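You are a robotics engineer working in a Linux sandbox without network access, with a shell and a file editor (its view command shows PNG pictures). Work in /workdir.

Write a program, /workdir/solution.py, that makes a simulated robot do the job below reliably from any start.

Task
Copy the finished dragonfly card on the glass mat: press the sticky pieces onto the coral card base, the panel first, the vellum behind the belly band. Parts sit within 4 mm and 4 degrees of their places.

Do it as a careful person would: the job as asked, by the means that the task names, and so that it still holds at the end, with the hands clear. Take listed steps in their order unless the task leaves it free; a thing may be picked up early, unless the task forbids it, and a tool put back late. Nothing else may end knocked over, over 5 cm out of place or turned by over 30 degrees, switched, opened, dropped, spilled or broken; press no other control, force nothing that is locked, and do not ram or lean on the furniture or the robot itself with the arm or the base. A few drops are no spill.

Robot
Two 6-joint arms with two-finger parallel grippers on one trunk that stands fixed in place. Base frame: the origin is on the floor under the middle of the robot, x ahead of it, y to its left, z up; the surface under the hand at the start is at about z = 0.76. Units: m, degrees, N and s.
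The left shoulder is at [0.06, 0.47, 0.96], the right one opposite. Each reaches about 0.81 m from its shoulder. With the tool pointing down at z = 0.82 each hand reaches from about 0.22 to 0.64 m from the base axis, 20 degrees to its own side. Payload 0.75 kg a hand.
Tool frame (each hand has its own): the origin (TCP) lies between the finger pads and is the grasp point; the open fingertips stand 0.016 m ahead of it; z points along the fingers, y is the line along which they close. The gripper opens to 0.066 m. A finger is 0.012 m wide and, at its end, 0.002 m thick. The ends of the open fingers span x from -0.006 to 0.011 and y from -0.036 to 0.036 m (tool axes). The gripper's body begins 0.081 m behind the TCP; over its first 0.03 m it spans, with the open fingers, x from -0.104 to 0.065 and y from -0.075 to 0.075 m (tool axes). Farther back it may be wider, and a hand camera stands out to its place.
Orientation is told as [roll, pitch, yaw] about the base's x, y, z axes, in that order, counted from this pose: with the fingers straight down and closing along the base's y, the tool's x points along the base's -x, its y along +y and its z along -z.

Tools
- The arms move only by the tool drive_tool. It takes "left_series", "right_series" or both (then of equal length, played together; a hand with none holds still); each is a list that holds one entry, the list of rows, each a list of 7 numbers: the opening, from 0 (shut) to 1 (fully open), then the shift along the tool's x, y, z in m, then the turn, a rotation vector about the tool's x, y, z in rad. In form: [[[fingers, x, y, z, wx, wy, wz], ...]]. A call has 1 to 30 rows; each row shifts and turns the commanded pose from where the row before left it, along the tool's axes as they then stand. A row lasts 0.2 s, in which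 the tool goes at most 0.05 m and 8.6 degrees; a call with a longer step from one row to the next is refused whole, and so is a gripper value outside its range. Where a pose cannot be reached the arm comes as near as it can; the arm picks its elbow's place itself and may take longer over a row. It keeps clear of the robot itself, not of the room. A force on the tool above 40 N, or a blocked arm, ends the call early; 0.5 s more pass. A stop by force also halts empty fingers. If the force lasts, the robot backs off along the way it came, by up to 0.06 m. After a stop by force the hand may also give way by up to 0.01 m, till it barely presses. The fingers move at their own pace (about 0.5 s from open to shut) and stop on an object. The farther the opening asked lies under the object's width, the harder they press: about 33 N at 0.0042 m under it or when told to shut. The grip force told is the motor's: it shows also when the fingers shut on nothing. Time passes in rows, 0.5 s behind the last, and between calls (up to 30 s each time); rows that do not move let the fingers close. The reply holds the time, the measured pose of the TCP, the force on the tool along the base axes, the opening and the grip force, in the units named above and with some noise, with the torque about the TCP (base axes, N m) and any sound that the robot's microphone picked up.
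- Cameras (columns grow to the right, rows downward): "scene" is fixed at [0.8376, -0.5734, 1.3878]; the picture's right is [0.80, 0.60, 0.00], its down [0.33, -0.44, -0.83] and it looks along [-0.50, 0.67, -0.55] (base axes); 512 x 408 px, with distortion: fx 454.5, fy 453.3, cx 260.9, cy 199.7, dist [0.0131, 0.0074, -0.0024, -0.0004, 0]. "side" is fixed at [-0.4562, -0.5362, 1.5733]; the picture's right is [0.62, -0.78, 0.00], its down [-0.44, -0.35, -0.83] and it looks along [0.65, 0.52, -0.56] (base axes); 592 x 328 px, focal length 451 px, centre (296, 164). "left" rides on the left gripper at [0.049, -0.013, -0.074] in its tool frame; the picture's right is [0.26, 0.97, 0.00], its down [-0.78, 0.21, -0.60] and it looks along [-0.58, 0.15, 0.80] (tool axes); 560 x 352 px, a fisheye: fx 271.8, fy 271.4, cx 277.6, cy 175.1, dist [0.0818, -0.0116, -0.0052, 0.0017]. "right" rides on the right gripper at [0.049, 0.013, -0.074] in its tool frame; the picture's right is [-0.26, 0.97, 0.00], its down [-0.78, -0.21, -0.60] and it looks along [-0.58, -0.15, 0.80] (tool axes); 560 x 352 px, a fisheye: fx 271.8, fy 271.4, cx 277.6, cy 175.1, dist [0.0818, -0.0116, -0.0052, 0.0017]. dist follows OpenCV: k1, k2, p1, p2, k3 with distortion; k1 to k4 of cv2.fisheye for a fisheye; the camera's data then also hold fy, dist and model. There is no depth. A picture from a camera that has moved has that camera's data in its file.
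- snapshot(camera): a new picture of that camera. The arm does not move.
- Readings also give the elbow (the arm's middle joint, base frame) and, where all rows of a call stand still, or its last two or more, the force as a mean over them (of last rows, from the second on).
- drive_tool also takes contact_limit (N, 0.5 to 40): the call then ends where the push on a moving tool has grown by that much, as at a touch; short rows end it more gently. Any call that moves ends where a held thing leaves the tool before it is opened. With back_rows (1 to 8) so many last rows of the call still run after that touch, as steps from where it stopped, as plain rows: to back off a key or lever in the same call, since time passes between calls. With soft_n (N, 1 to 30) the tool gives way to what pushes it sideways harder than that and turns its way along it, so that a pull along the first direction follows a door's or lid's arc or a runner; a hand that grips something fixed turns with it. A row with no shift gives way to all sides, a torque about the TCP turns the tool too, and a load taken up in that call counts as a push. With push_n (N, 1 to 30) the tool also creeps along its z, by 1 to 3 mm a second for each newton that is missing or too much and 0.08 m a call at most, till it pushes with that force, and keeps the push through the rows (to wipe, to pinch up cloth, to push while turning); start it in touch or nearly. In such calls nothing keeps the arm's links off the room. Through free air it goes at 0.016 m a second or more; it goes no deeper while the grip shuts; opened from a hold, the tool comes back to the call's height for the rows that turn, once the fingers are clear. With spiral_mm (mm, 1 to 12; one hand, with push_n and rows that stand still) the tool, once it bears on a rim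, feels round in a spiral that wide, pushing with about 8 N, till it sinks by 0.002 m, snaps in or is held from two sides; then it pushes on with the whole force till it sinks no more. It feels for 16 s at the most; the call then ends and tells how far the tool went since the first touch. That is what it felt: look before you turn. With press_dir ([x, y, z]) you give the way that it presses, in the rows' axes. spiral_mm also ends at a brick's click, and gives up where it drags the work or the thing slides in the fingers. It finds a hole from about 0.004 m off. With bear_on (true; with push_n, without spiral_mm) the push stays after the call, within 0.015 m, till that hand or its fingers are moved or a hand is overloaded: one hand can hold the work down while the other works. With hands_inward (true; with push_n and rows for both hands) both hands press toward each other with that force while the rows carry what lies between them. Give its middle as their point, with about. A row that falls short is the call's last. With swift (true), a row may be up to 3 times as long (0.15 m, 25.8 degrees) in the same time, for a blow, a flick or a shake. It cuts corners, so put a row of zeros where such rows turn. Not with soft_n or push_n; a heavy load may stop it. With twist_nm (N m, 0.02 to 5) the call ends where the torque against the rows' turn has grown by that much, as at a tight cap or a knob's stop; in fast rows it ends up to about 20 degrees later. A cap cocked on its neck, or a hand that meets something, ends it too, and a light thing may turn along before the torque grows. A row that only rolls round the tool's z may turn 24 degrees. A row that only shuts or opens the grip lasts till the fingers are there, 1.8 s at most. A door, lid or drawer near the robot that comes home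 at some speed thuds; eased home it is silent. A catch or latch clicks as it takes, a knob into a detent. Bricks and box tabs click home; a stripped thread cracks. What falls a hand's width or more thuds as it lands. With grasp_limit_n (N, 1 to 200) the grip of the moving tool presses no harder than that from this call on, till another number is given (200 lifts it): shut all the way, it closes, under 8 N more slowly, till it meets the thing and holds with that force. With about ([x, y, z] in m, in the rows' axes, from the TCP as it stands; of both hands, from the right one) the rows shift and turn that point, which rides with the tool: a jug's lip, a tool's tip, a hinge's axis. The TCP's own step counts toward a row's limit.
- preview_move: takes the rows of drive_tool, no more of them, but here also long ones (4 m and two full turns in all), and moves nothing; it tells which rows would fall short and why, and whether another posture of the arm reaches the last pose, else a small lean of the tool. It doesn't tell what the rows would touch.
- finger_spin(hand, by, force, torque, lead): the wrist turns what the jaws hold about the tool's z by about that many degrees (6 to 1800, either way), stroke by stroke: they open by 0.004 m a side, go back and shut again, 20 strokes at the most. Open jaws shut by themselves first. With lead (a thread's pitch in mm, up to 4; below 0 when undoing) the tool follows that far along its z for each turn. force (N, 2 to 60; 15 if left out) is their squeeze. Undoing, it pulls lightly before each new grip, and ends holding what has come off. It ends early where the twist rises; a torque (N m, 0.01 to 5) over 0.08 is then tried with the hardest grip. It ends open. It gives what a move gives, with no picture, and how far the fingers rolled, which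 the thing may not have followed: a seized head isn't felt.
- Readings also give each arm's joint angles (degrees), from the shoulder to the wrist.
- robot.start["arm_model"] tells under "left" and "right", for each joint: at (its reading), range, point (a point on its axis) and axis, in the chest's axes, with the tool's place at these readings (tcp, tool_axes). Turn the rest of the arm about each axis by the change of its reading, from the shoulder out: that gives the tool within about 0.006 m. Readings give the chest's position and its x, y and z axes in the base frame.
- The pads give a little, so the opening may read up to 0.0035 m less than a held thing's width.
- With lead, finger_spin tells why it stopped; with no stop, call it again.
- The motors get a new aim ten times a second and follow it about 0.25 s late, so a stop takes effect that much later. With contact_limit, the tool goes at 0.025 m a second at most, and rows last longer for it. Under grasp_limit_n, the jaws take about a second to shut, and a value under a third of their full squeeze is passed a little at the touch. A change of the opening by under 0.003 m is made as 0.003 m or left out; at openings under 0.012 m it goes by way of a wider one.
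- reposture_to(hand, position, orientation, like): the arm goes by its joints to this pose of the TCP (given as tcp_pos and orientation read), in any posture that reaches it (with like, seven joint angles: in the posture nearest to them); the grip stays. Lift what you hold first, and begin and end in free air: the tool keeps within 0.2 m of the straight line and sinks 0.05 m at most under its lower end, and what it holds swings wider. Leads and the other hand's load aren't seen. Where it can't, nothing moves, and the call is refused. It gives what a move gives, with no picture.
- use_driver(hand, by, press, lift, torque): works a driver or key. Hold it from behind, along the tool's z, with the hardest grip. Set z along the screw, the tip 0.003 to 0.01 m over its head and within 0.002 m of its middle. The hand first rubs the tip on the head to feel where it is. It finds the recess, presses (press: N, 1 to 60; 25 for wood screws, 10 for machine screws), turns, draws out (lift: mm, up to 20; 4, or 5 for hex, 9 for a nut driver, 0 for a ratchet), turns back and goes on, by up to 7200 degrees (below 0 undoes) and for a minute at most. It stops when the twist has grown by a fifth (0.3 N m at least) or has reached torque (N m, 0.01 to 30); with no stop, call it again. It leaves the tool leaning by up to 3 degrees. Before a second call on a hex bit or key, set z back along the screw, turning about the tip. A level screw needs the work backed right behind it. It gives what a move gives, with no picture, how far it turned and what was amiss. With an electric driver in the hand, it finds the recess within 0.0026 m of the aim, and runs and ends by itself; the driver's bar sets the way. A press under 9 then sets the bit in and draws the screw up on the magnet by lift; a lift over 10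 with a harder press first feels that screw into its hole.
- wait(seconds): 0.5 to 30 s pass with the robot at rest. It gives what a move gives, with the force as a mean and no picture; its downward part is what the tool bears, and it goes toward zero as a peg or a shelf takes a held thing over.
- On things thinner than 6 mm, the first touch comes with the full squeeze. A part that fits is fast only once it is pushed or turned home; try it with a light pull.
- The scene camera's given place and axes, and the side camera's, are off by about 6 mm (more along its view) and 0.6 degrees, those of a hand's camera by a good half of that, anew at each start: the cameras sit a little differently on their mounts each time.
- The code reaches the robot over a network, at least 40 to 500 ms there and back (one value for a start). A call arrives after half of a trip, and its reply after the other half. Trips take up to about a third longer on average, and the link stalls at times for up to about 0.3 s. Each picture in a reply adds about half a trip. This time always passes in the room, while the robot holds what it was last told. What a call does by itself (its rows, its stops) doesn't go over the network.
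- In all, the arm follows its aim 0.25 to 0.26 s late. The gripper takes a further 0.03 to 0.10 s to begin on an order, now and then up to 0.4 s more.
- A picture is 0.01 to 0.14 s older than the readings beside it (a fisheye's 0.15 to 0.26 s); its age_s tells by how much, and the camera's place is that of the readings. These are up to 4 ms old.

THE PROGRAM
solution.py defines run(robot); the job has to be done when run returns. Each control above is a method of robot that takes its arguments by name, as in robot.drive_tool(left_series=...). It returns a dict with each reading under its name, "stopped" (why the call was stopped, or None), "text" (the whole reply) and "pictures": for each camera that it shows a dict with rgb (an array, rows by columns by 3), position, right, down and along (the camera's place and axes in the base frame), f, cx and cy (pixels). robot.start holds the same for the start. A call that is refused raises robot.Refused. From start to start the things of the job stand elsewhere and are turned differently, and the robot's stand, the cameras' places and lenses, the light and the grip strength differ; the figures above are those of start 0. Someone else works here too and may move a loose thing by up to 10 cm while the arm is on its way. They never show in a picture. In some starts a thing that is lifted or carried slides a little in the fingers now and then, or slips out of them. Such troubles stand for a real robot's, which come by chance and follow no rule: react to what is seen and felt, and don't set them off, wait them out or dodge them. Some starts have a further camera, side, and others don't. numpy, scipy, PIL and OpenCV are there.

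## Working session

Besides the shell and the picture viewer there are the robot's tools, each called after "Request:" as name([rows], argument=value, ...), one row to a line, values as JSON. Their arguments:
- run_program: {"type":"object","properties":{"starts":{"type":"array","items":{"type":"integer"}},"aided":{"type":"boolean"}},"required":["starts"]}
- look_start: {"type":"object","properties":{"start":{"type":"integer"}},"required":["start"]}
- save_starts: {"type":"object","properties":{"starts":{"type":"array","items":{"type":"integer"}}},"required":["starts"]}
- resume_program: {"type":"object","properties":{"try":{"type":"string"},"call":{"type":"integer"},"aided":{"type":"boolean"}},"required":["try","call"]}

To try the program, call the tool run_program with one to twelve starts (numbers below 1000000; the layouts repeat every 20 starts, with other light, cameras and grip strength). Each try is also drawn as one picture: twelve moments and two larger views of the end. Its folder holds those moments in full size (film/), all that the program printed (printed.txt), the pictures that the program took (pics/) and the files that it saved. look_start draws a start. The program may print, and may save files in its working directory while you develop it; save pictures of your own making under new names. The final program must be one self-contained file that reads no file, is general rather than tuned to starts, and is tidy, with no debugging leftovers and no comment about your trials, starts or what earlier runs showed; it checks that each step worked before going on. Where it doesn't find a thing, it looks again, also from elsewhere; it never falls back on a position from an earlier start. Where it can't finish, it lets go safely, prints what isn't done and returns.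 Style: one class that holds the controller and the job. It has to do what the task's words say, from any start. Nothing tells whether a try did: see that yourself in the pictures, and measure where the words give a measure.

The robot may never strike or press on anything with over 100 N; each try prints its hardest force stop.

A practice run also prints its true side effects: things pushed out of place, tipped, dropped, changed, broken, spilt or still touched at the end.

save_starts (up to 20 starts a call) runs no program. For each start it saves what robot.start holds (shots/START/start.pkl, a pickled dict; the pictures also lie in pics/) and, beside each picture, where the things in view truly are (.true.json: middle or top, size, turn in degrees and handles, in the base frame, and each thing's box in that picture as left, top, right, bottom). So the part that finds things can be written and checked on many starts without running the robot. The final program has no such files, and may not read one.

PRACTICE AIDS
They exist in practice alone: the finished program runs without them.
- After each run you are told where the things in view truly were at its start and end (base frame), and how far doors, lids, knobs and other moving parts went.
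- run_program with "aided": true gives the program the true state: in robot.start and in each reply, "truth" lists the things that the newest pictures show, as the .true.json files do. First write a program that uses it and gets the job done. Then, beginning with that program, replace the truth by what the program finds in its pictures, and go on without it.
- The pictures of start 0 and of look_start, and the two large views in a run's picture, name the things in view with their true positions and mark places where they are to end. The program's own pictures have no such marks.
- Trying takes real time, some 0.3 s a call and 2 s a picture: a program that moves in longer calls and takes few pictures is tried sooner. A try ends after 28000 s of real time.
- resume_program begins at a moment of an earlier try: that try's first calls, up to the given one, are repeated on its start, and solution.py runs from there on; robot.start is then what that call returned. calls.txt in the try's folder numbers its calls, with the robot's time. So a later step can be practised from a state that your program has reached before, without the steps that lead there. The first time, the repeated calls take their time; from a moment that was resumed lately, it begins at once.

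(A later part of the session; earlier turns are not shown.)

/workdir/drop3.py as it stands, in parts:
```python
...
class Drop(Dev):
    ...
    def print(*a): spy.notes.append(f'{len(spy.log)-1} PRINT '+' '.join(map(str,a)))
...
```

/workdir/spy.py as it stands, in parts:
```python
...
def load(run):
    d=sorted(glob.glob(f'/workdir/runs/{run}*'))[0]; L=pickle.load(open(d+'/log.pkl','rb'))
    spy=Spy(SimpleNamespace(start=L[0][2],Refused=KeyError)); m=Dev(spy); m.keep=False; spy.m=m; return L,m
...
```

Request:
run_program(starts=[33,34,35,36,37,39,41,42,43,45], aided=true)

```text
start 33: the program ran to its end; ended at 993 s after 441 calls; force stops 0; side effects: none; picture: runs/063_start33/film.png
truly, at the start (base frame, m): embossed coral panel middle [0.369, 0.197, 0.799], turned -90.0 degrees; vellum strip middle [0.284, -0.247, 0.782], turned -93.0 degrees; pearled belly band middle [0.339, -0.25, 0.783], turned -93.0 degrees; sentiment label middle [0.391, -0.308, 0.783], turned -93.0 degrees; die-cut butterfly middle [0.303, -0.346, 0.784], turned -93.0 degrees; small dragonfly middle [0.44, -0.309, 0.784], turned -93.0 degrees; large dragonfly middle [0.418, -0.203, 0.784], turned -93.0 degrees; coral card base middle [0.385, 0.0, 0.777], turned -90.0 degrees; card platform middle [0.385, 0.0, 0.769], turned -90.0 degrees; yellow blending tool middle [0.56, -0.355, 0.796], turned -90.0 degrees; wooden stamp middle [0.535, -0.455, 0.772], turned -82.0 degrees; panel board middle [0.369, 0.197, 0.779], turned -90.0 degrees; topper board middle [0.359, -0.251, 0.771], turned -93.0 degrees; wooden stamp middle [0.6, -0.44, 0.772], turned -96.0 degrees; pink blending tool middle [0.63, -0.355, 0.796], turned -90.0 degrees; coral dye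 pad lid middle [0.606, -0.244, 0.778], turned -66.0 degrees
truly, at the end (base frame, m): embossed coral panel middle [0.369, 0.197, 0.799], turned -90.0 degrees; vellum strip middle [0.343, 0.049, 0.774], turned -89.0 degrees; pearled belly band middle [0.34, 0.003, 0.779], turned -90.0 degrees; sentiment label middle [0.435, -0.033, 0.779], turned -90.0 degrees; die-cut butterfly middle [0.439, 0.03, 0.78], turned -91.0 degrees; small dragonfly middle [0.435, -0.185, 0.77], turned -73.0 degrees; large dragonfly middle [0.359, 0.032, 0.78], turned -84.0 degrees; coral card base middle [0.386, 0.002, 0.777], turned -90.0 degrees; card platform middle [0.386, 0.002, 0.769], turned -90.0 degrees; panel board middle [0.369, 0.197, 0.779], turned -90.0 degrees; orange card flap middle [0.635, -0.075, 0.768], turned to -0.0 degrees (shut 0.0, open 178.0); dragonfly greeting card front middle [0.696, 0.049, 0.771], turned to -0.0 degrees (shut 0.0, open 178.0); dragonfly greeting card middle [0.696, 0.049, 0.769], turned -85.0 degrees; glass craft mat middle [0.695, -0.003, 0.763], turned -90.0 degrees; orange greeting card middle [0.677, -0.088, 0.767], turned -111.0 degrees; pink dye pad lid middle [0.589, -0.207, 0.778], turned -66.0 degrees
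truly, parts that move: orange card flap turns from 0 (shut) to 178 (open) degrees: -0 at the start, -0 to -0 on the way, -0 at the end; peach card blank front turns from 0 (shut) to 178 (open) degrees: 2.4 at the start, 2.4 to 2.4 on the way, 2.4 at the end; dragonfly greeting card front turns from 0 (shut) to 178 (open) degrees: -0 at the start, -0 to -0 on the way, -0 at the end; leaf folder flap turns from 0 (shut) to 178 (open) degrees: -0 at the start, -0 to -0 on the way, -0 at the end
442 calls band z0.778 t43 @52 OK*d | large z0.77 t22 @117 OK**d | label z0.769 t0 @190 OK* | label z0.77 t19 @216 OK* | small z0.779 t38 @254 OK*d | small z0.77 t180 @295 FAILED not to be seen | butte z0.77 t0 @351 OK* | butte z0.762 t0 @379 OK**d

start 34: the program ran to its end; ended at 995 s after 462 calls; force stops 0; side effects: none; picture: runs/063_start34/film.png
truly, at the start (base frame, m): embossed coral panel middle [0.382, 0.209, 0.799], turned -89.0 degrees; vellum strip middle [0.273, -0.213, 0.782], turned -91.0 degrees; pearled belly band middle [0.328, -0.214, 0.783], turned -91.0 degrees; sentiment label middle [0.382, -0.269, 0.783], turned -91.0 degrees; die-cut butterfly middle [0.297, -0.312, 0.784], turned -91.0 degrees; small dragonfly middle [0.431, -0.268, 0.784], turned -91.0 degrees; large dragonfly middle [0.405, -0.163, 0.784], turned -91.0 degrees; coral card base middle [0.385, 0.0, 0.777], turned -90.0 degrees; card platform middle [0.385, 0.0, 0.769], turned -90.0 degrees; topper board middle [0.348, -0.214, 0.771], turned -91.0 degrees; panel board middle [0.382, 0.209, 0.779], turned -89.0 degrees; yellow blending tool middle [0.56, -0.355, 0.796], turned -90.0 degrees; pink dye pad lid middle [0.599, -0.213, 0.778], turned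 -65.0 degrees; wooden stamp middle [0.535, -0.455, 0.772], turned -82.0 degrees; pink dye ink pad middle [0.599, -0.213, 0.773], turned -65.0 degrees; coral dye pad lid middle [0.617, -0.25, 0.778], turned -65.0 degrees
truly, at the end (base frame, m): embossed coral panel middle [0.382, 0.209, 0.799], turned -89.0 degrees; vellum strip middle [0.341, 0.05, 0.774], turned -89.0 degrees; pearled belly band middle [0.34, 0.003, 0.779], turned -90.0 degrees; sentiment label middle [0.432, -0.031, 0.779], turned -90.0 degrees; die-cut butterfly middle [0.441, 0.035, 0.78], turned -89.0 degrees; small dragonfly middle [0.394, -0.029, 0.78], turned -90.0 degrees; large dragonfly middle [0.389, -0.086, 0.775], turned -84.0 degrees; coral card base middle [0.386, 0.003, 0.777], turned -89.0 degrees; card platform middle [0.386, 0.003, 0.769], turned -89.0 degrees; panel board middle [0.382, 0.209, 0.779], turned -89.0 degrees; orange card flap middle [0.641, -0.08, 0.768], turned to -0.0 degrees (shut 0.0, open 178.0); dragonfly greeting card front middle [0.7, 0.045, 0.771], turned to -0.0 degrees (shut 0.0, open 178.0); dragonfly greeting card middle [0.7, 0.045, 0.769], turned -83.0 degrees; topper board middle [0.347, -0.212, 0.771], turned -91.0 degrees; glass craft mat middle [0.7, -0.006, 0.763], turned -89.0 degrees; orange greeting card middle [0.684, -0.092, 0.767], turned -109.0 degrees
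truly, parts that move: orange card flap turns from 0 (shut) to 178 (open) degrees: -0 at the start, -0 to -0 on the way, -0 at the end; peach card blank front turns from 0 (shut) to 178 (open) degrees: 2.4 at the start, 2.4 to 2.4 on the way, 2.4 at the end; leaf folder flap turns from 0 (shut) to 178 (open) degrees: -0 at the start, -0 to -0 on the way, -0 at the end; dragonfly greeting card front turns from 0 (shut) to 178 (open) degrees: -0 at the start, -0 to -0 on the way, -0 at the end
463 calls band z0.778 t11 @51 OK* | large z0.773 t12 @95 FAILED t to its placedddd | label z0.772 t6 @264 OK* | label z0.778 t19 @285 OK* | small z0.777 t35 @328 OK*d | small z0.774 t26 @366 OK* | butte z0.784 t0 @414 OK* | butte z0.77 t0 @435 OK*

start 35: the program ran to its end; ended at 1045 s after 444 calls; force stops 0; side effects: none; picture: runs/063_start35/film.png
truly, at the start (base frame, m): embossed coral panel middle [0.368, 0.329, 0.799], turned -93.0 degrees; vellum strip middle [0.282, -0.134, 0.782], turned -90.0 degrees; pearled belly band middle [0.337, -0.134, 0.783], turned -90.0 degrees; sentiment label middle [0.392, -0.189, 0.783], turned -90.0 degrees; die-cut butterfly middle [0.307, -0.232, 0.784], turned -90.0 degrees; small dragonfly middle [0.441, -0.186, 0.784], turned -90.0 degrees; large dragonfly middle [0.413, -0.082, 0.784], turned -90.0 degrees; topper board middle [0.357, -0.134, 0.771], turned -90.0 degrees; coral card base middle [0.385, 0.1, 0.777], turned -90.0 degrees; card platform middle [0.385, 0.1, 0.769], turned -90.0 degrees; pink dye pad lid middle [0.588, -0.115, 0.778], turned -65.0 degrees; yellow blending tool middle [0.56, -0.255, 0.796], turned -90.0 degrees; pink dye ink pad middle [0.588, -0.115, 0.773],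 turned -65.0 degrees; coral dye pad lid middle [0.605, -0.152, 0.778], turned -65.0 degrees; coral dye ink pad middle [0.605, -0.152, 0.773], turned -65.0 degrees; panel board middle [0.368, 0.329, 0.779], turned -93.0 degrees
truly, at the end (base frame, m): embossed coral panel middle [0.368, 0.329, 0.799], turned -93.0 degrees; vellum strip middle [0.345, 0.047, 0.78], turned -89.0 degrees; pearled belly band middle [0.344, 0.042, 0.782], turned -90.0 degrees; sentiment label middle [0.436, 0.065, 0.784], turned -89.0 degrees; die-cut butterfly middle [0.325, -0.184, 0.777], turned -61.0 degrees; small dragonfly middle [0.433, -0.216, 0.77], turned 76.0 degrees; large dragonfly middle [0.414, -0.272, 0.764], turned -137.0 degrees; card platform middle [0.385, 0.1, 0.769], turned -90.0 degrees; coral card base middle [0.391, 0.002, 0.776], turned -89.0 degrees; panel board middle [0.368, 0.329, 0.779], turned -93.0 degrees; topper board middle [0.35, -0.132, 0.771], turned -88.0 degrees; orange card flap middle [0.631, 0.017, 0.768], turned to -0.0 degrees (shut 0.0, open 178.0); pink dye pad lid middle [0.588, -0.115, 0.778], turned -65.0 degrees; pink dye ink pad middle [0.588, -0.115, 0.773], turned -65.0 degrees; leaf folder flap middle [0.649, 0.331, 0.769], turned to -0.0 degrees (shut 0.0, open 178.0); leaf embossing folder middle [0.649, 0.331, 0.767], turned -58.0 degrees
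truly, parts that move: orange card flap turns from 0 (shut) to 178 (open) degrees: -0 at the start, -0 to -0 on the way, -0 at the end; leaf folder flap turns from 0 (shut) to 178 (open) degrees: -0 at the start, -0 to -0 on the way, -0 at the end; dragonfly greeting card front turns from 0 (shut) to 178 (open) degrees: -0 at the start, -0 to -0 on the way, -0 at the end; flower folder flap turns from 0 (shut) to 178 (open) degrees: -0 at the start, -0 to -0 on the way, -0 at the end
445 calls None FAILED not to be seen | large z0.781 t27 @174 FAILED not to be seen | label z0.78 t157 @278 OK* | label z0.776 t165 @299 OK* | None FAILED not to be seen | butte z0.776 t57 @374 FAILED not to be seend

start 36: the program ran to its end; ended at 917 s after 385 calls; force stops 1, the hardest at 40 N; side effects: none; picture: runs/063_start36/film.png
truly, at the start (base frame, m): embossed coral panel middle [0.366, 0.215, 0.799], turned -95.0 degrees; vellum strip middle [0.283, -0.253, 0.782], turned -90.0 degrees; pearled belly band middle [0.338, -0.253, 0.783], turned -90.0 degrees; sentiment label middle [0.394, -0.308, 0.783], turned -90.0 degrees; die-cut butterfly middle [0.309, -0.351, 0.784], turned -90.0 degrees; small dragonfly middle [0.442, -0.305, 0.784], turned -90.0 degrees; large dragonfly middle [0.414, -0.201, 0.784], turned -90.0 degrees; topper board middle [0.358, -0.253, 0.771], turned -90.0 degrees; coral card base middle [0.385, 0.0, 0.777], turned -90.0 degrees; card platform middle [0.385, 0.0, 0.769], turned -90.0 degrees; yellow blending tool middle [0.56, -0.355, 0.796], turned -90.0 degrees; wooden stamp middle [0.535, -0.455, 0.772], turned -82.0 degrees; panel board middle [0.366, 0.215, 0.779], turned -95.0 degrees; pink blending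 tool middle [0.63, -0.355, 0.796], turned -90.0 degrees; wooden stamp middle [0.6, -0.44, 0.772], turned -96.0 degrees; coral dye pad lid middle [0.617, -0.242, 0.778], turned -65.0 degrees
truly, at the end (base frame, m): embossed coral panel middle [0.366, 0.215, 0.799], turned -95.0 degrees; vellum strip middle [0.34, 0.048, 0.774], turned -91.0 degrees; pearled belly band middle [0.34, 0.001, 0.78], turned -89.0 degrees; sentiment label middle [0.392, -0.205, 0.769], turned -96.0 degrees; die-cut butterfly middle [0.441, 0.027, 0.78], turned -90.0 degrees; small dragonfly middle [0.397, -0.031, 0.78], turned -82.0 degrees; large dragonfly middle [0.356, 0.03, 0.78], turned -89.0 degrees; coral card base middle [0.385, 0.0, 0.777], turned -90.0 degrees; card platform middle [0.385, 0.0, 0.769], turned -90.0 degrees; panel board middle [0.366, 0.215, 0.779], turned -95.0 degrees; orange card flap middle [0.644, -0.073, 0.768], turned to -0.0 degrees (shut 0.0, open 178.0); dragonfly greeting card front middle [0.704, 0.052, 0.771], turned to -0.0 degrees (shut 0.0, open 178.0); dragonfly greeting card middle [0.704, 0.052, 0.769], turned -84.0 degrees; glass craft mat middle [0.703, 0.0, 0.763], turned -89.0 degrees; orange greeting card middle [0.686, -0.085, 0.767], turned -110.0 degrees; pink dye pad lid middle [0.6, -0.205, 0.778], turned -65.0 degrees
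truly, parts that move: peach card blank front turns from 0 (shut) to 178 (open) degrees: 2.4 at the start, 2.4 to 2.4 on the way, 2.4 at the end; leaf folder flap turns from 0 (shut) to 178 (open) degrees: -0 at the start, -0 to -0 on the way, -0 at the end; orange card flap turns from 0 (shut) to 178 (open) degrees: -0 at the start, -0 to -0 on the way, -0 at the end; dragonfly greeting card front turns from 0 (shut) to 178 (open) degrees: -0 at the start, -0 to -0 on the way, -0 at the end
386 calls band z0.774 t5 @51 OK* | large z0.77 t6 @93 OK* | label z0.769 t0 @137 OK* | label z0.781 t25 @159 FAILED not to be seend | small z0.77 t0 @231 OK* | small z0.77 t0 @254 OK* | butte z0.77 t0 @300 OK* | butte z0.77 t180 @319 OK***d

start 37: the program ran to its end; ended at 912 s after 460 calls; force stops 0; side effects: none; picture: runs/063_start37/film.png
truly, at the start (base frame, m): embossed coral panel middle [0.367, 0.274, 0.799], turned -90.0 degrees; vellum strip middle [0.287, -0.173, 0.782], turned -83.0 degrees; pearled belly band middle [0.341, -0.167, 0.783], turned -83.0 degrees; sentiment label middle [0.402, -0.215, 0.783], turned -83.0 degrees; die-cut butterfly middle [0.323, -0.268, 0.784], turned -83.0 degrees; small dragonfly middle [0.451, -0.206, 0.784], turned -83.0 degrees; large dragonfly middle [0.411, -0.106, 0.784], turned -83.0 degrees; coral card base middle [0.385, 0.1, 0.777], turned -90.0 degrees; card platform middle [0.385, 0.1, 0.769], turned -90.0 degrees; topper board middle [0.361, -0.164, 0.771], turned -83.0 degrees; panel board middle [0.367, 0.274, 0.779], turned -90.0 degrees; yellow blending tool middle [0.56, -0.255, 0.796], turned -90.0 degrees; wooden stamp middle [0.535, -0.355, 0.772], turned -82.0 degrees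; pink dye pad lid middle [0.593, -0.107, 0.778], turned -65.0 degrees; coral dye pad lid middle [0.61, -0.144, 0.778], turned -65.0 degrees; pink dye ink pad middle [0.593, -0.107, 0.773], turned -65.0 degrees
truly, at the end (base frame, m): embossed coral panel middle [0.367, 0.274, 0.799], turned -90.0 degrees; vellum strip middle [0.332, 0.136, 0.771], turned -90.0 degrees; pearled belly band middle [0.339, 0.1, 0.78], turned -89.0 degrees; sentiment label middle [0.429, 0.067, 0.779], turned -90.0 degrees; die-cut butterfly middle [0.339, -0.11, 0.77], turned 18.0 degrees; small dragonfly middle [0.394, 0.069, 0.78], turned -91.0 degrees; large dragonfly middle [0.354, 0.127, 0.78], turned -89.0 degrees; topper board middle [0.355, -0.162, 0.771], turned -82.0 degrees; coral card base middle [0.385, 0.1, 0.777], turned -90.0 degrees; card platform middle [0.385, 0.1, 0.769], turned -90.0 degrees; panel board middle [0.367, 0.274, 0.779], turned -90.0 degrees; pink dye pad lid middle [0.593, -0.107, 0.778], turned -65.0 degrees; yellow blending tool middle [0.56, -0.255, 0.796], turned -90.0 degrees; coral dye pad lid middle [0.61, -0.144, 0.778], turned -65.0 degrees; coral dye ink pad middle [0.61, -0.144, 0.773], turned -65.0 degrees; orange card flap middle [0.635, 0.026, 0.768], turned to -0.0 degrees (shut 0.0, open 178.0)
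truly, parts that move: orange card flap turns from 0 (shut) to 178 (open) degrees: -0 at the start, -0 to -0 on the way, -0 at the end; dragonfly greeting card front turns from 0 (shut) to 178 (open) degrees: -0 at the start, -0 to -0 on the way, -0 at the end; leaf folder flap turns from 0 (shut) to 178 (open) degrees: -0 at the start, -0 to -0 on the way, -0 at the end
461 calls band z0.774 t5 @46 OK* | large z0.768 t19 @88 OK* | label z0.778 t20 @130 OK* | label z0.769 t0 @149 OK* | small z0.77 t0 @188 OK* | small z0.77 t0 @209 OK**d | butte z0.776 t52 @293 OK*d | butte z0.784 t0 @338 OK* | None FAILED t to its placedd

start 39: the program ran to its end; ended at 1135 s after 516 calls; force stops 0; side effects: none; picture: runs/063_start39/film.png
truly, at the start (base frame, m): embossed coral panel middle [0.351, 0.301, 0.799], turned -87.0 degrees; vellum strip middle [0.291, -0.188, 0.782], turned -84.0 degrees; pearled belly band middle [0.346, -0.183, 0.783], turned -84.0 degrees; sentiment label middle [0.406, -0.232, 0.783], turned -84.0 degrees; die-cut butterfly middle [0.326, -0.284, 0.784], turned -84.0 degrees; small dragonfly middle [0.455, -0.225, 0.784], turned -84.0 degrees; large dragonfly middle [0.417, -0.124, 0.784], turned -84.0 degrees; coral card base middle [0.385, 0.1, 0.777], turned -90.0 degrees; card platform middle [0.385, 0.1, 0.769], turned -90.0 degrees; topper board middle [0.366, -0.181, 0.771], turned -84.0 degrees; panel board middle [0.351, 0.301, 0.779], turned -87.0 degrees; yellow blending tool middle [0.56, -0.255, 0.796], turned -90.0 degrees; pink dye pad lid middle [0.589, -0.107, 0.778], turned -66.0 degrees; wooden stamp middle [0.535, -0.355, 0.772], turned -82.0 degrees; coral dye pad lid middle [0.606,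 -0.144, 0.778], turned -66.0 degrees; pink dye ink pad middle [0.589, -0.107, 0.773], turned -66.0 degrees
truly, at the end (base frame, m): embossed coral panel middle [0.351, 0.301, 0.799], turned -87.0 degrees; vellum strip middle [0.336, 0.147, 0.775], turned -90.0 degrees; pearled belly band middle [0.34, 0.099, 0.779], turned -89.0 degrees; sentiment label middle [0.392, -0.098, 0.769], turned -82.0 degrees; die-cut butterfly middle [0.435, 0.135, 0.78], turned -88.0 degrees; small dragonfly middle [0.392, 0.068, 0.78], turned -91.0 degrees; large dragonfly middle [0.355, 0.129, 0.78], turned -90.0 degrees; coral card base middle [0.385, 0.101, 0.777], turned -90.0 degrees; card platform middle [0.385, 0.101, 0.769], turned -90.0 degrees; panel board middle [0.351, 0.301, 0.779], turned -87.0 degrees; orange card flap middle [0.635, 0.025, 0.768], turned to -0.0 degrees (shut 0.0, open 178.0); dragonfly greeting card front middle [0.696, 0.149, 0.771], turned to -0.0 degrees (shut 0.0, open 178.0); dragonfly greeting card middle [0.696, 0.149, 0.769], turned -85.0 degrees; glass craft mat middle [0.695, 0.097, 0.763], turned -90.0 degrees; orange greeting card middle [0.677, 0.012, 0.767], turned -111.0 degrees; pink dye pad lid middle [0.589, -0.107, 0.778], turned -66.0 degrees
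truly, parts that move: leaf folder flap turns from 0 (shut) to 178 (open) degrees: -0 at the start, -0 to -0 on the way, -0 at the end; flower folder flap turns from 0 (shut) to 178 (open) degrees: -0 at the start, -0 to -0 on the way, -0 at the end; orange card flap turns from 0 (shut) to 178 (open) degrees: -0 at the start, -0 to -0 on the way, -0 at the end; dragonfly greeting card front turns from 0 (shut) to 178 (open) degrees: -0 at the start, -0 to -0 on the way, -0 at the end
517 calls band z0.766 t6 @50 OK* | large z0.772 t28 @93 OK***dd | label z0.769 t180 @198 FAILED not to be seendd | small z0.784 t0 @340 OK* | small z0.77 t0 @362 OK**d | butte z0.775 t43 @443 OK**d | butte z0.762 t0 @496 OK*

start 41: the program ran to its end; ended at 872 s after 423 calls; force stops 0; side effects: none; picture: runs/063_start41/film.png
truly, at the start (base frame, m): embossed coral panel middle [0.385, 0.287, 0.799], turned -83.0 degrees; vellum strip middle [0.281, -0.165, 0.782], turned -86.0 degrees; pearled belly band middle [0.336, -0.161, 0.783], turned -86.0 degrees; sentiment label middle [0.395, -0.212, 0.783], turned -86.0 degrees; die-cut butterfly middle [0.313, -0.261, 0.784], turned -86.0 degrees; small dragonfly middle [0.444, -0.206, 0.784], turned -86.0 degrees; large dragonfly middle [0.408, -0.104, 0.784], turned -86.0 degrees; topper board middle [0.356, -0.159, 0.771], turned -86.0 degrees; coral card base middle [0.385, 0.1, 0.777], turned -90.0 degrees; card platform middle [0.385, 0.1, 0.769], turned -90.0 degrees; panel board middle [0.385, 0.287, 0.779], turned -83.0 degrees; yellow blending tool middle [0.56, -0.255, 0.796], turned -90.0 degrees; pink dye pad lid middle [0.591, -0.115, 0.778], turned -67.0 degrees; pink dye ink pad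 middle [0.591, -0.115, 0.773], turned -67.0 degrees; coral dye pad lid middle [0.607, -0.152, 0.778], turned -67.0 degrees; coral dye ink pad middle [0.607, -0.152, 0.773], turned -67.0 degrees
truly, at the end (base frame, m): embossed coral panel middle [0.385, 0.287, 0.799], turned -83.0 degrees; vellum strip middle [0.336, 0.144, 0.777], turned -90.0 degrees; pearled belly band middle [0.341, 0.099, 0.78], turned -90.0 degrees; sentiment label middle [0.432, 0.065, 0.779], turned -90.0 degrees; die-cut butterfly middle [0.439, 0.138, 0.78], turned -88.0 degrees; small dragonfly middle [0.396, 0.069, 0.78], turned -89.0 degrees; large dragonfly middle [0.355, 0.127, 0.783], turned -75.0 degrees; coral card base middle [0.385, 0.102, 0.777], turned -90.0 degrees; card platform middle [0.385, 0.102, 0.769], turned -90.0 degrees; panel board middle [0.385, 0.287, 0.779], turned -83.0 degrees; orange card flap middle [0.639, 0.016, 0.768], turned to -0.0 degrees (shut 0.0, open 178.0); dragonfly greeting card front middle [0.702, 0.139, 0.771], turned to -0.0 degrees (shut 0.0, open 178.0); dragonfly greeting card middle [0.702, 0.139, 0.769], turned -86.0 degrees; glass craft mat middle [0.7, 0.088, 0.763], turned -91.0 degrees; orange greeting card middle [0.68, 0.003, 0.767], turned -112.0 degrees; pink dye pad lid middle [0.591, -0.115, 0.778], turned -67.0 degrees
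truly, parts that move: leaf folder flap turns from 0 (shut) to 178 (open) degrees: -0 at the start, -0 to -0 on the way, -0 at the end; orange card flap turns from 0 (shut) to 178 (open) degrees: -0 at the start, -0 to -0 on the way, -0 at the end; dragonfly greeting card front turns from 0 (shut) to 178 (open) degrees: -0 at the start, -0 to -0 on the way, -0 at the end
424 calls band z0.775 t11 @43 OK* | large z0.77 t22 @81 OK***dd | label z0.761 t0 @195 OK* | label z0.769 t0 @218 OK* | small z0.775 t36 @264 OK*d | small z0.77 t0 @305 OK* | butte z0.77 t0 @374 OK* | butte z0.784 t0 @398 OK*

start 42: the program ran to its end; ended at 1245 s after 622 calls; force stops 0; side effects: none; picture: runs/063_start42/film.png
truly, at the start (base frame, m): embossed coral panel middle [0.349, 0.212, 0.799], turned -92.0 degrees; vellum strip middle [0.289, -0.234, 0.782], turned -91.0 degrees; pearled belly band middle [0.344, -0.235, 0.783], turned -91.0 degrees; sentiment label middle [0.398, -0.29, 0.783], turned -91.0 degrees; die-cut butterfly middle [0.312, -0.333, 0.784], turned -91.0 degrees; small dragonfly middle [0.447, -0.288, 0.784], turned -91.0 degrees; large dragonfly middle [0.42, -0.184, 0.784], turned -91.0 degrees; topper board middle [0.364, -0.235, 0.771], turned -91.0 degrees; coral card base middle [0.385, 0.0, 0.777], turned -90.0 degrees; card platform middle [0.385, 0.0, 0.769], turned -90.0 degrees; yellow blending tool middle [0.56, -0.355, 0.796], turned -90.0 degrees; pink dye pad lid middle [0.584, -0.213, 0.778], turned -66.0 degrees; coral dye pad lid middle [0.6, -0.25, 0.778], turned -66.0 degrees; pink dye ink pad middle [0.584, -0.213, 0.773], turned -66.0 degrees; coral dye ink pad middle [0.6, -0.25, 0.773], turned -66.0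 degrees; panel board middle [0.349, 0.212, 0.779], turned -92.0 degrees
truly, at the end (base frame, m): embossed coral panel middle [0.349, 0.212, 0.799], turned -92.0 degrees; vellum strip middle [0.343, 0.045, 0.776], turned -91.0 degrees; pearled belly band middle [0.338, -0.001, 0.78], turned -90.0 degrees; sentiment label middle [0.431, -0.036, 0.779], turned -90.0 degrees; die-cut butterfly middle [0.37, -0.167, 0.77], turned -137.0 degrees; small dragonfly middle [0.394, -0.032, 0.78], turned -90.0 degrees; large dragonfly middle [0.353, 0.027, 0.781], turned -87.0 degrees; topper board middle [0.364, -0.239, 0.771], turned -91.0 degrees; coral card base middle [0.385, 0.0, 0.777], turned -90.0 degrees; card platform middle [0.385, 0.0, 0.769], turned -90.0 degrees; pink dye pad lid middle [0.584, -0.213, 0.778], turned -66.0 degrees; pink dye ink pad middle [0.584, -0.213, 0.773], turned -66.0 degrees; coral dye pad lid middle [0.6, -0.25, 0.778], turned -66.0 degrees; panel board middle [0.349, 0.212, 0.779], turned -92.0 degrees; yellow blending tool middle [0.56, -0.355, 0.796], turned -90.0 degrees; orange card flap middle [0.629, -0.081, 0.768], turned to -0.0 degrees (shut 0.0, open 178.0)
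truly, parts that move: orange card flap turns from 0 (shut) to 178 (open) degrees: -0 at the start, -0 to -0 on the way, -0 at the end; leaf folder flap turns from 0 (shut) to 178 (open) degrees: -0 at the start, -0 to -0 on the way, -0 at the end; dragonfly greeting card front turns from 0 (shut) to 178 (open) degrees: -0 at the start, -0 to -0 on the way, -0 at the end
623 calls band z0.777 t40 @50 OK****dddd | large z0.773 t11 @239 OK* | label z0.774 t11 @285 OK* | label z0.769 t0 @310 OK* | small z0.776 t28 @351 OK* | small z0.775 t28 @374 OK**d | butte z0.775 t50 @466 FAILED t to its placed

start 43: the program ran to its end; ended at 1314 s after 637 calls; force stops 0; side effects: none; picture: runs/063_start43/film.png
truly, at the start (base frame, m): embossed coral panel middle [0.361, 0.217, 0.799], turned -93.0 degrees; vellum strip middle [0.291, -0.24, 0.782], turned -82.0 degrees; pearled belly band middle [0.345, -0.233, 0.783], turned -82.0 degrees; sentiment label middle [0.407, -0.28, 0.783], turned -82.0 degrees; die-cut butterfly middle [0.329, -0.334, 0.784], turned -82.0 degrees; small dragonfly middle [0.455, -0.27, 0.784], turned -82.0 degrees; large dragonfly middle [0.413, -0.171, 0.784], turned -82.0 degrees; yellow blending tool middle [0.56, -0.355, 0.796], turned -90.0 degrees; wooden stamp middle [0.535, -0.455, 0.772], turned -82.0 degrees; pink blending tool middle [0.63, -0.355, 0.796], turned -90.0 degrees; wooden stamp middle [0.6, -0.44, 0.772], turned -96.0 degrees; coral card base middle [0.385, 0.0, 0.777], turned -90.0 degrees; card platform middle [0.385, 0.0, 0.769], turned -90.0 degrees; coral dye pad lid middle [0.6, -0.243, 0.778], turned -67.0 degrees; topper board middle [0.365, -0.23, 0.771], turned -82.0 degrees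; coral dye ink pad middle [0.6, -0.243, 0.773], turned -67.0 degrees
truly, at the end (base frame, m): embossed coral panel middle [0.361, 0.217, 0.799], turned -93.0 degrees; vellum strip middle [0.335, 0.051, 0.774], turned -89.0 degrees; pearled belly band middle [0.343, 0.003, 0.779], turned -88.0 degrees; sentiment label middle [0.426, -0.131, 0.761], turned -77.0 degrees; die-cut butterfly middle [0.438, 0.034, 0.78], turned -89.0 degrees; small dragonfly middle [0.392, -0.029, 0.78], turned -90.0 degrees; large dragonfly middle [0.358, 0.034, 0.78], turned -88.0 degrees; coral card base middle [0.388, 0.004, 0.777], turned -89.0 degrees; card platform middle [0.388, 0.004, 0.769], turned -89.0 degrees; panel board middle [0.361, 0.217, 0.779], turned -93.0 degrees; orange card flap middle [0.632, -0.075, 0.768], turned to -0.0 degrees (shut 0.0, open 178.0); dragonfly greeting card front middle [0.696, 0.048, 0.771], turned to -0.0 degrees (shut 0.0, open 178.0); dragonfly greeting card middle [0.696, 0.048, 0.769], turned -86.0 degrees; glass craft mat middle [0.694, -0.004, 0.763], turned -91.0 degrees; orange greeting card middle [0.674, -0.089, 0.767], turned -112.0 degrees; pink dye pad lid middle [0.584, -0.206, 0.778], turned -67.0 degrees
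truly, parts that move: orange card flap turns from 0 (shut) to 178 (open) degrees: -0 at the start, -0 to -0 on the way, -0 at the end; peach card blank front turns from 0 (shut) to 178 (open) degrees: 2.4 at the start, 2.4 to 2.4 on the way, 2.4 at the end; dragonfly greeting card front turns from 0 (shut) to 178 (open) degrees: -0 at the start, -0 to -0 on the way, -0 at the end
638 calls band z0.769 t0 @50 OK* | large z0.784 t21 @114 OK****ddd | label z0.765 t40 @279 FAILED t to its placed | small z0.768 t34 @457 OK* | small z0.772 t15 @481 OK**d | butte z0.77 t0 @559 OK* | butte z0.775 t50 @583 OK**d

start 45: the program ran to its end; ended at 974 s after 428 calls; force stops 0; side effects: none; picture: runs/063_start45/film.png
truly, at the start (base frame, m): embossed coral panel middle [0.362, 0.301, 0.799], turned -93.0 degrees; vellum strip middle [0.291, -0.137, 0.782], turned -91.0 degrees; pearled belly band middle [0.346, -0.138, 0.783], turned -91.0 degrees; sentiment label middle [0.4, -0.195, 0.783], turned -91.0 degrees; die-cut butterfly middle [0.314, -0.236, 0.784], turned -91.0 degrees; small dragonfly middle [0.449, -0.193, 0.784], turned -91.0 degrees; large dragonfly middle [0.424, -0.089, 0.784], turned -91.0 degrees; topper board middle [0.366, -0.139, 0.771], turned -91.0 degrees; coral card base middle [0.385, 0.1, 0.777], turned -90.0 degrees; card platform middle [0.385, 0.1, 0.769], turned -90.0 degrees; panel board middle [0.362, 0.301, 0.779], turned -93.0 degrees; yellow blending tool middle [0.56, -0.255, 0.796], turned -90.0 degrees; pink dye pad lid middle [0.581, -0.122, 0.778], turned -66.0 degrees; pink dye ink pad middle [0.581, -0.122, 0.773], turned -66.0 degrees; coral dye pad lid middle [0.598, -0.159, 0.778], turned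 -66.0 degrees; coral dye ink pad middle [0.598, -0.159, 0.773], turned -66.0 degrees
truly, at the end (base frame, m): embossed coral panel middle [0.362, 0.301, 0.799], turned -93.0 degrees; vellum strip middle [0.341, 0.147, 0.775], turned -90.0 degrees; pearled belly band middle [0.342, 0.102, 0.779], turned -90.0 degrees; sentiment label middle [0.431, 0.067, 0.779], turned -90.0 degrees; die-cut butterfly middle [0.444, 0.133, 0.78], turned -89.0 degrees; small dragonfly middle [0.395, 0.07, 0.78], turned -89.0 degrees; large dragonfly middle [0.356, 0.13, 0.78], turned -89.0 degrees; coral card base middle [0.385, 0.1, 0.777], turned -90.0 degrees; card platform middle [0.385, 0.1, 0.769], turned -90.0 degrees; panel board middle [0.362, 0.301, 0.779], turned -93.0 degrees; orange card flap middle [0.627, 0.009, 0.768], turned to -0.0 degrees (shut 0.0, open 178.0); dragonfly greeting card front middle [0.689, 0.133, 0.771], turned to -0.0 degrees (shut 0.0, open 178.0); dragonfly greeting card middle [0.689, 0.133, 0.769], turned -85.0 degrees; glass craft mat middle [0.687, 0.082, 0.763], turned -90.0 degrees; orange greeting card middle [0.669, -0.003, 0.767], turned -111.0 degrees; topper board middle [0.368, -0.135, 0.771], turned -92.0 degrees
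truly, parts that move: leaf folder flap turns from 0 (shut) to 178 (open) degrees: -0 at the start, -0 to -0 on the way, -0 at the end; flower folder flap turns from 0 (shut) to 178 (open) degrees: -0 at the start, -0 to -0 on the way, -0 at the end; orange card flap turns from 0 (shut) to 178 (open) degrees: -0 at the start, -0 to -0 on the way, -0 at the end; dragonfly greeting card front turns from 0 (shut) to 178 (open) degrees: -0 at the start, -0 to -0 on the way, -0 at the end
429 calls band z0.775 t11 @50 OK* | large z0.772 t9 @91 OK* | label z0.769 t0 @131 OK***dd | label z0.773 t26 @232 OK* | small z0.775 t22 @271 OK* | small z0.77 t33 @294 OK**d | butte z0.784 t0 @381 OK* | butte z0.77 t0 @402 OK*
```

```bash
cd /workdir; d=runs/063_start35; grep -v "  grip" $d/notes.txt | cut -c1-190 | head -48; python - <<'EOF'
import pickle
L=pickle.load(open('/workdir/runs/063_start35/log.pkl','rb')); last=None
for i,l in enumerate(L):
    for t in l[2].get('truth') or []:
        if t['name']=='coral card base':
            k=(t['centre'],t['yaw'],t['tilt'])
            if k!=last: print(i,l[0],l[2].get('time_s'),k)
            last=k
EOF
```

```text
2 survey right card t=3
4   fit r card ok 1.00 [385.9 102.9 778.0 0.0 -0.0 -90.0] d [-4.9 -0.1 0.0 0.0 -0.0 -0.0] T[0.385, 0.1, 0.777] -90.0 t0
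6   fit r fingers ok 0.96 [386.4 105.4 821.5 179.9 -30.0 89.7] d [-0.1 0.1 0.6 -0.0 0.0 0.0] 
6 survey right card t=9
8   fit r card ok 1.00 [383.7 100.8 778.0 0.0 -0.0 -90.4] d [-0.2 -0.3 -0.0 0.0 -0.0 -0.4] T[0.385, 0.1, 0.777] -90.0 t0
8 survey right board t=12
10   fit r board ok 0.98 [356.8 -132.4 768.0 -0.0 -0.0 -89.5] d [-0.8 0.8 -0.0 -0.0 -0.0 0.5] T[0.357, -0.134, 0.771] -90.0 t0
10 attach vellum t=16
10 find_topper vellum t=16
12   fit r vellum ok 1.00 [282.5 -131.9 782.8 -0.0 -0.0 -90.0] d [-1.1 0.7 0.6 -0.0 -0.0 -0.5] T[0.282, -0.134, 0.782] -90.0 t0
12  in_place vellum False [231.7 -57.9 2.3 -0.0 -0.0 -0.3]
12 pick vellum t=20
15   fit r vellum ok 1.00 [282.9 -131.8 782.7 -0.0 -0.0 -89.8] d [-0.1 0.4 -0.1 -0.0 -0.0 0.2] T[0.282, -0.134, 0.782] -90.0 t0
23   alight 8 [0.0 0.8 0.3 0.1 -0.3 -0.1] True
23   settle 0 [0.0 0.8 0.3 0.1 -0.3 -0.1] 0.8
28 lay vellum t=60
30 STOPPED stopped in row 10 (right hand): the held thing left the tool; the commanded pose is now the measured one
30 PRINT Working on the vellum: stopped in row 10 (right hand): the held thing left the tool; the commanded pose is now the measured one.
30 RECOVER
32 find_topper vellum t=73
35   fit r vellum ok 0.65 [337.7 146.8 773.0 -1.9 -3.1 -89.1] d [0.4 -1.3 -9.2 -1.9 -3.1 0.8] T[0.34, 0.146, 0.775] -90.0 t2
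37   fit r card ok 0.92 [384.8 101.1 778.0 -0.0 0.0 -89.9] d [-0.2 0.8 -0.0 0.0 0.0 -0.4] T[0.385, 0.1, 0.777] -90.0 t0
37   fit r vellum FAIL 0.50 [339.8 147.6 778.2 0.4 -0.6 -90.0] d [0.0 1.5 4.5 2.4 2.4 -0.5] T[0.34, 0.146, 0.775] -90.0 t2
37   fit r vellum FAIL 0.50 [340.0 147.0 777.4 -1.4 -1.2 -89.9] d [-0.9 0.3 3.7 0.7 1.8 -0.4] T[0.34, 0.146, 0.775] -90.0 t2
37   fit r vellum FAIL 0.00 [308.1 122.0 776.3 -2.2 -2.8 -88.8] d [0.0 -1.0 0.2 -0.1 0.1 0.6] T[0.34, 0.146, 0.775] -90.0 t2
37   fit r vellum FAIL 0.00 [339.8 130.8 777.9 -2.2 -0.7 -89.9] d [-0.0 -0.0 3.3 -0.2 2.3 -0.4] T[0.34, 0.146, 0.775] -90.0 t2
37   fit r vellum FAIL 0.00 [308.2 137.8 776.2 -2.2 -2.8 -88.9] d [-0.4 -0.7 0.9 -0.1 0.2 0.6] T[0.34, 0.146, 0.775] -90.0 t2
37   fit r vellum FAIL 0.00 [339.6 161.6 776.9 -2.3 -2.0 -89.9] d [-0.0 0.1 3.9 -0.2 1.0 -0.4] T[0.34, 0.146, 0.775] -90.0 t2
37   fit r vellum FAIL 0.00 [310.6 152.4 781.5 -6.7 -11.8 -87.5] d [0.8 1.7 7.1 -4.4 -8.9 1.2] T[0.34, 0.146, 0.775] -90.0 t2
39   fit r vellum ok 0.94 [340.2 147.0 780.9 2.7 1.0 -90.3] d [-1.2 -0.3 -1.3 2.7 0.9 -0.3] T[0.34, 0.146, 0.775] -90.0 t2
41   fit r card ok 0.92 [385.1 100.9 778.0 -0.0 0.0 -89.8] d [-0.0 0.0 0.0 -0.0 -0.0 0.1] T[0.385, 0.1, 0.777] -90.0 t0
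41   fit r vellum FAIL 0.50 [340.3 147.1 778.4 0.8 -0.3 -90.0] d [-0.0 -0.0 -2.3 -2.1 -1.3 0.3] T[0.34, 0.146, 0.775] -90.0 t2
41   fit r vellum FAIL 0.50 [340.3 147.3 779.0 2.6 0.0 -90.0] d [-0.2 -0.1 -1.6 -0.3 -1.0 0.4] T[0.34, 0.146, 0.775] -90.0 t2
41   fit r vellum FAIL 0.00 [309.2 119.3 779.0 2.8 1.0 -90.3] d [-0.2 -1.6 0.4 -0.1 -0.0 -0.1] T[0.34, 0.146, 0.775] -90.0 t2
41   fit r vellum FAIL 0.00 [340.2 128.8 779.3 3.6 0.1 -90.0] d [-0.0 -0.0 -1.0 0.6 -0.8 0.4] T[0.34, 0.146, 0.775] -90.0 t2
41   fit r vellum FAIL 0.00 [309.2 134.2 779.4 2.8 1.0 -90.4] d [0.3 -1.7 0.6 -0.1 0.0 -0.1] T[0.34, 0.146, 0.775] -90.0 t2
41   fit r vellum FAIL 0.00 [340.2 162.4 779.4 3.9 0.1 -90.0] d [-0.0 -0.2 -1.5 0.9 -0.9 0.3] T[0.34, 0.146, 0.775] -90.0 t2
41   fit r vellum FAIL 0.00 [312.2 150.0 790.6 -6.0 -3.9 -88.4] d [-0.3 1.8 11.3 -8.8 -4.9 1.7] T[0.34, 0.146, 0.775] -90.0 t2
43   fit r vellum ok 0.77 [339.3 146.9 773.1 -1.8 -3.4 -89.5] d [0.3 -1.2 -9.1 -1.8 -3.4 0.4] T[0.34, 0.146, 0.775] -90.0 t2
45   fit r card ok 0.90 [385.5 100.8 778.0 -0.0 0.0 -89.9] d [-0.0 0.1 -0.0 0.0 0.0 -0.0] T[0.385, 0.1, 0.777] -90.0 t0
45   fit r vellum FAIL 0.50 [340.6 147.2 778.1 0.5 -0.5 -90.0] d [0.1 1.1 4.7 2.3 2.8 -0.5] T[0.34, 0.146, 0.775] -90.0 t2
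45   fit r vellum FAIL 0.50 [340.8 146.6 777.1 -1.5 -1.2 -89.9] d [-0.8 -0.0 3.7 0.4 2.2 -0.4] T[0.34, 0.146, 0.775] -90.0 t2
45   fit r vellum FAIL 0.00 [308.6 121.9 776.3 -2.0 -3.1 -88.7] d [-0.2 -1.5 0.4 -0.1 0.2 0.8] T[0.34, 0.146, 0.775] -90.0 t2
45   fit r vellum FAIL 0.00 [340.7 130.4 777.5 -2.3 -0.8 -90.0] d [-0.0 -0.2 3.2 -0.5 2.6 -0.4] T[0.34, 0.146, 0.775] -90.0 t2
45   fit r vellum FAIL 0.00 [308.7 136.7 776.0 -2.0 -3.1 -88.8] d [0.4 -1.3 1.0 -0.2 0.2 0.7] T[0.34, 0.146, 0.775] -90.0 t2
45   fit r vellum FAIL 0.00 [340.6 161.2 776.6 -2.3 -1.8 -89.9] d [0.0 -0.1 4.0 -0.5 1.5 -0.4] T[0.34, 0.146, 0.775] -90.0 t2
45   fit r vellum FAIL 0.00 [312.1 152.0 780.5 -6.6 -12.4 -87.4] d [0.8 2.0 6.5 -4.4 -9.2 1.4] T[0.34, 0.146, 0.775] -90.0 t2
47   fit r vellum ok 0.86 [331.0 149.0 763.7 -4.7 4.2 -94.8] d [-0.6 6.0 -2.7 -5.1 3.7 11.2] T[0.34, 0.146, 0.775] -90.0 t2
0 start 0.0 ([0.385, 0.1, 0.777], -90.0, 0)
130 drive_tool 274.8 ([0.386, 0.1, 0.777], -90.0, 0)
132 drive_tool 279.0 ([0.386, 0.1, 0.793], -90.0, 7)
133 drive_tool 282.4 ([0.391, 0.0, 0.776], -90.0, 6)
192 drive_tool 396.6 ([0.391, 0.0, 0.776], -89.0, 6)
318 drive_tool 670.1 ([0.391, 0.001, 0.776], -89.0, 6)
320 drive_tool 674.1 ([0.391, 0.002, 0.776], -89.0, 6)
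323 drive_tool 683.0 ([0.391, 0.002, 0.776], -89.0, 5)
324 drive_tool 685.2 ([0.391, 0.002, 0.776], -89.0, 6)
417 drive_tool 955.9 ([0.39, 0.002, 0.776], -89.0, 6)
419 drive_tool 961.0 ([0.391, 0.002, 0.776], -89.0, 6)
```

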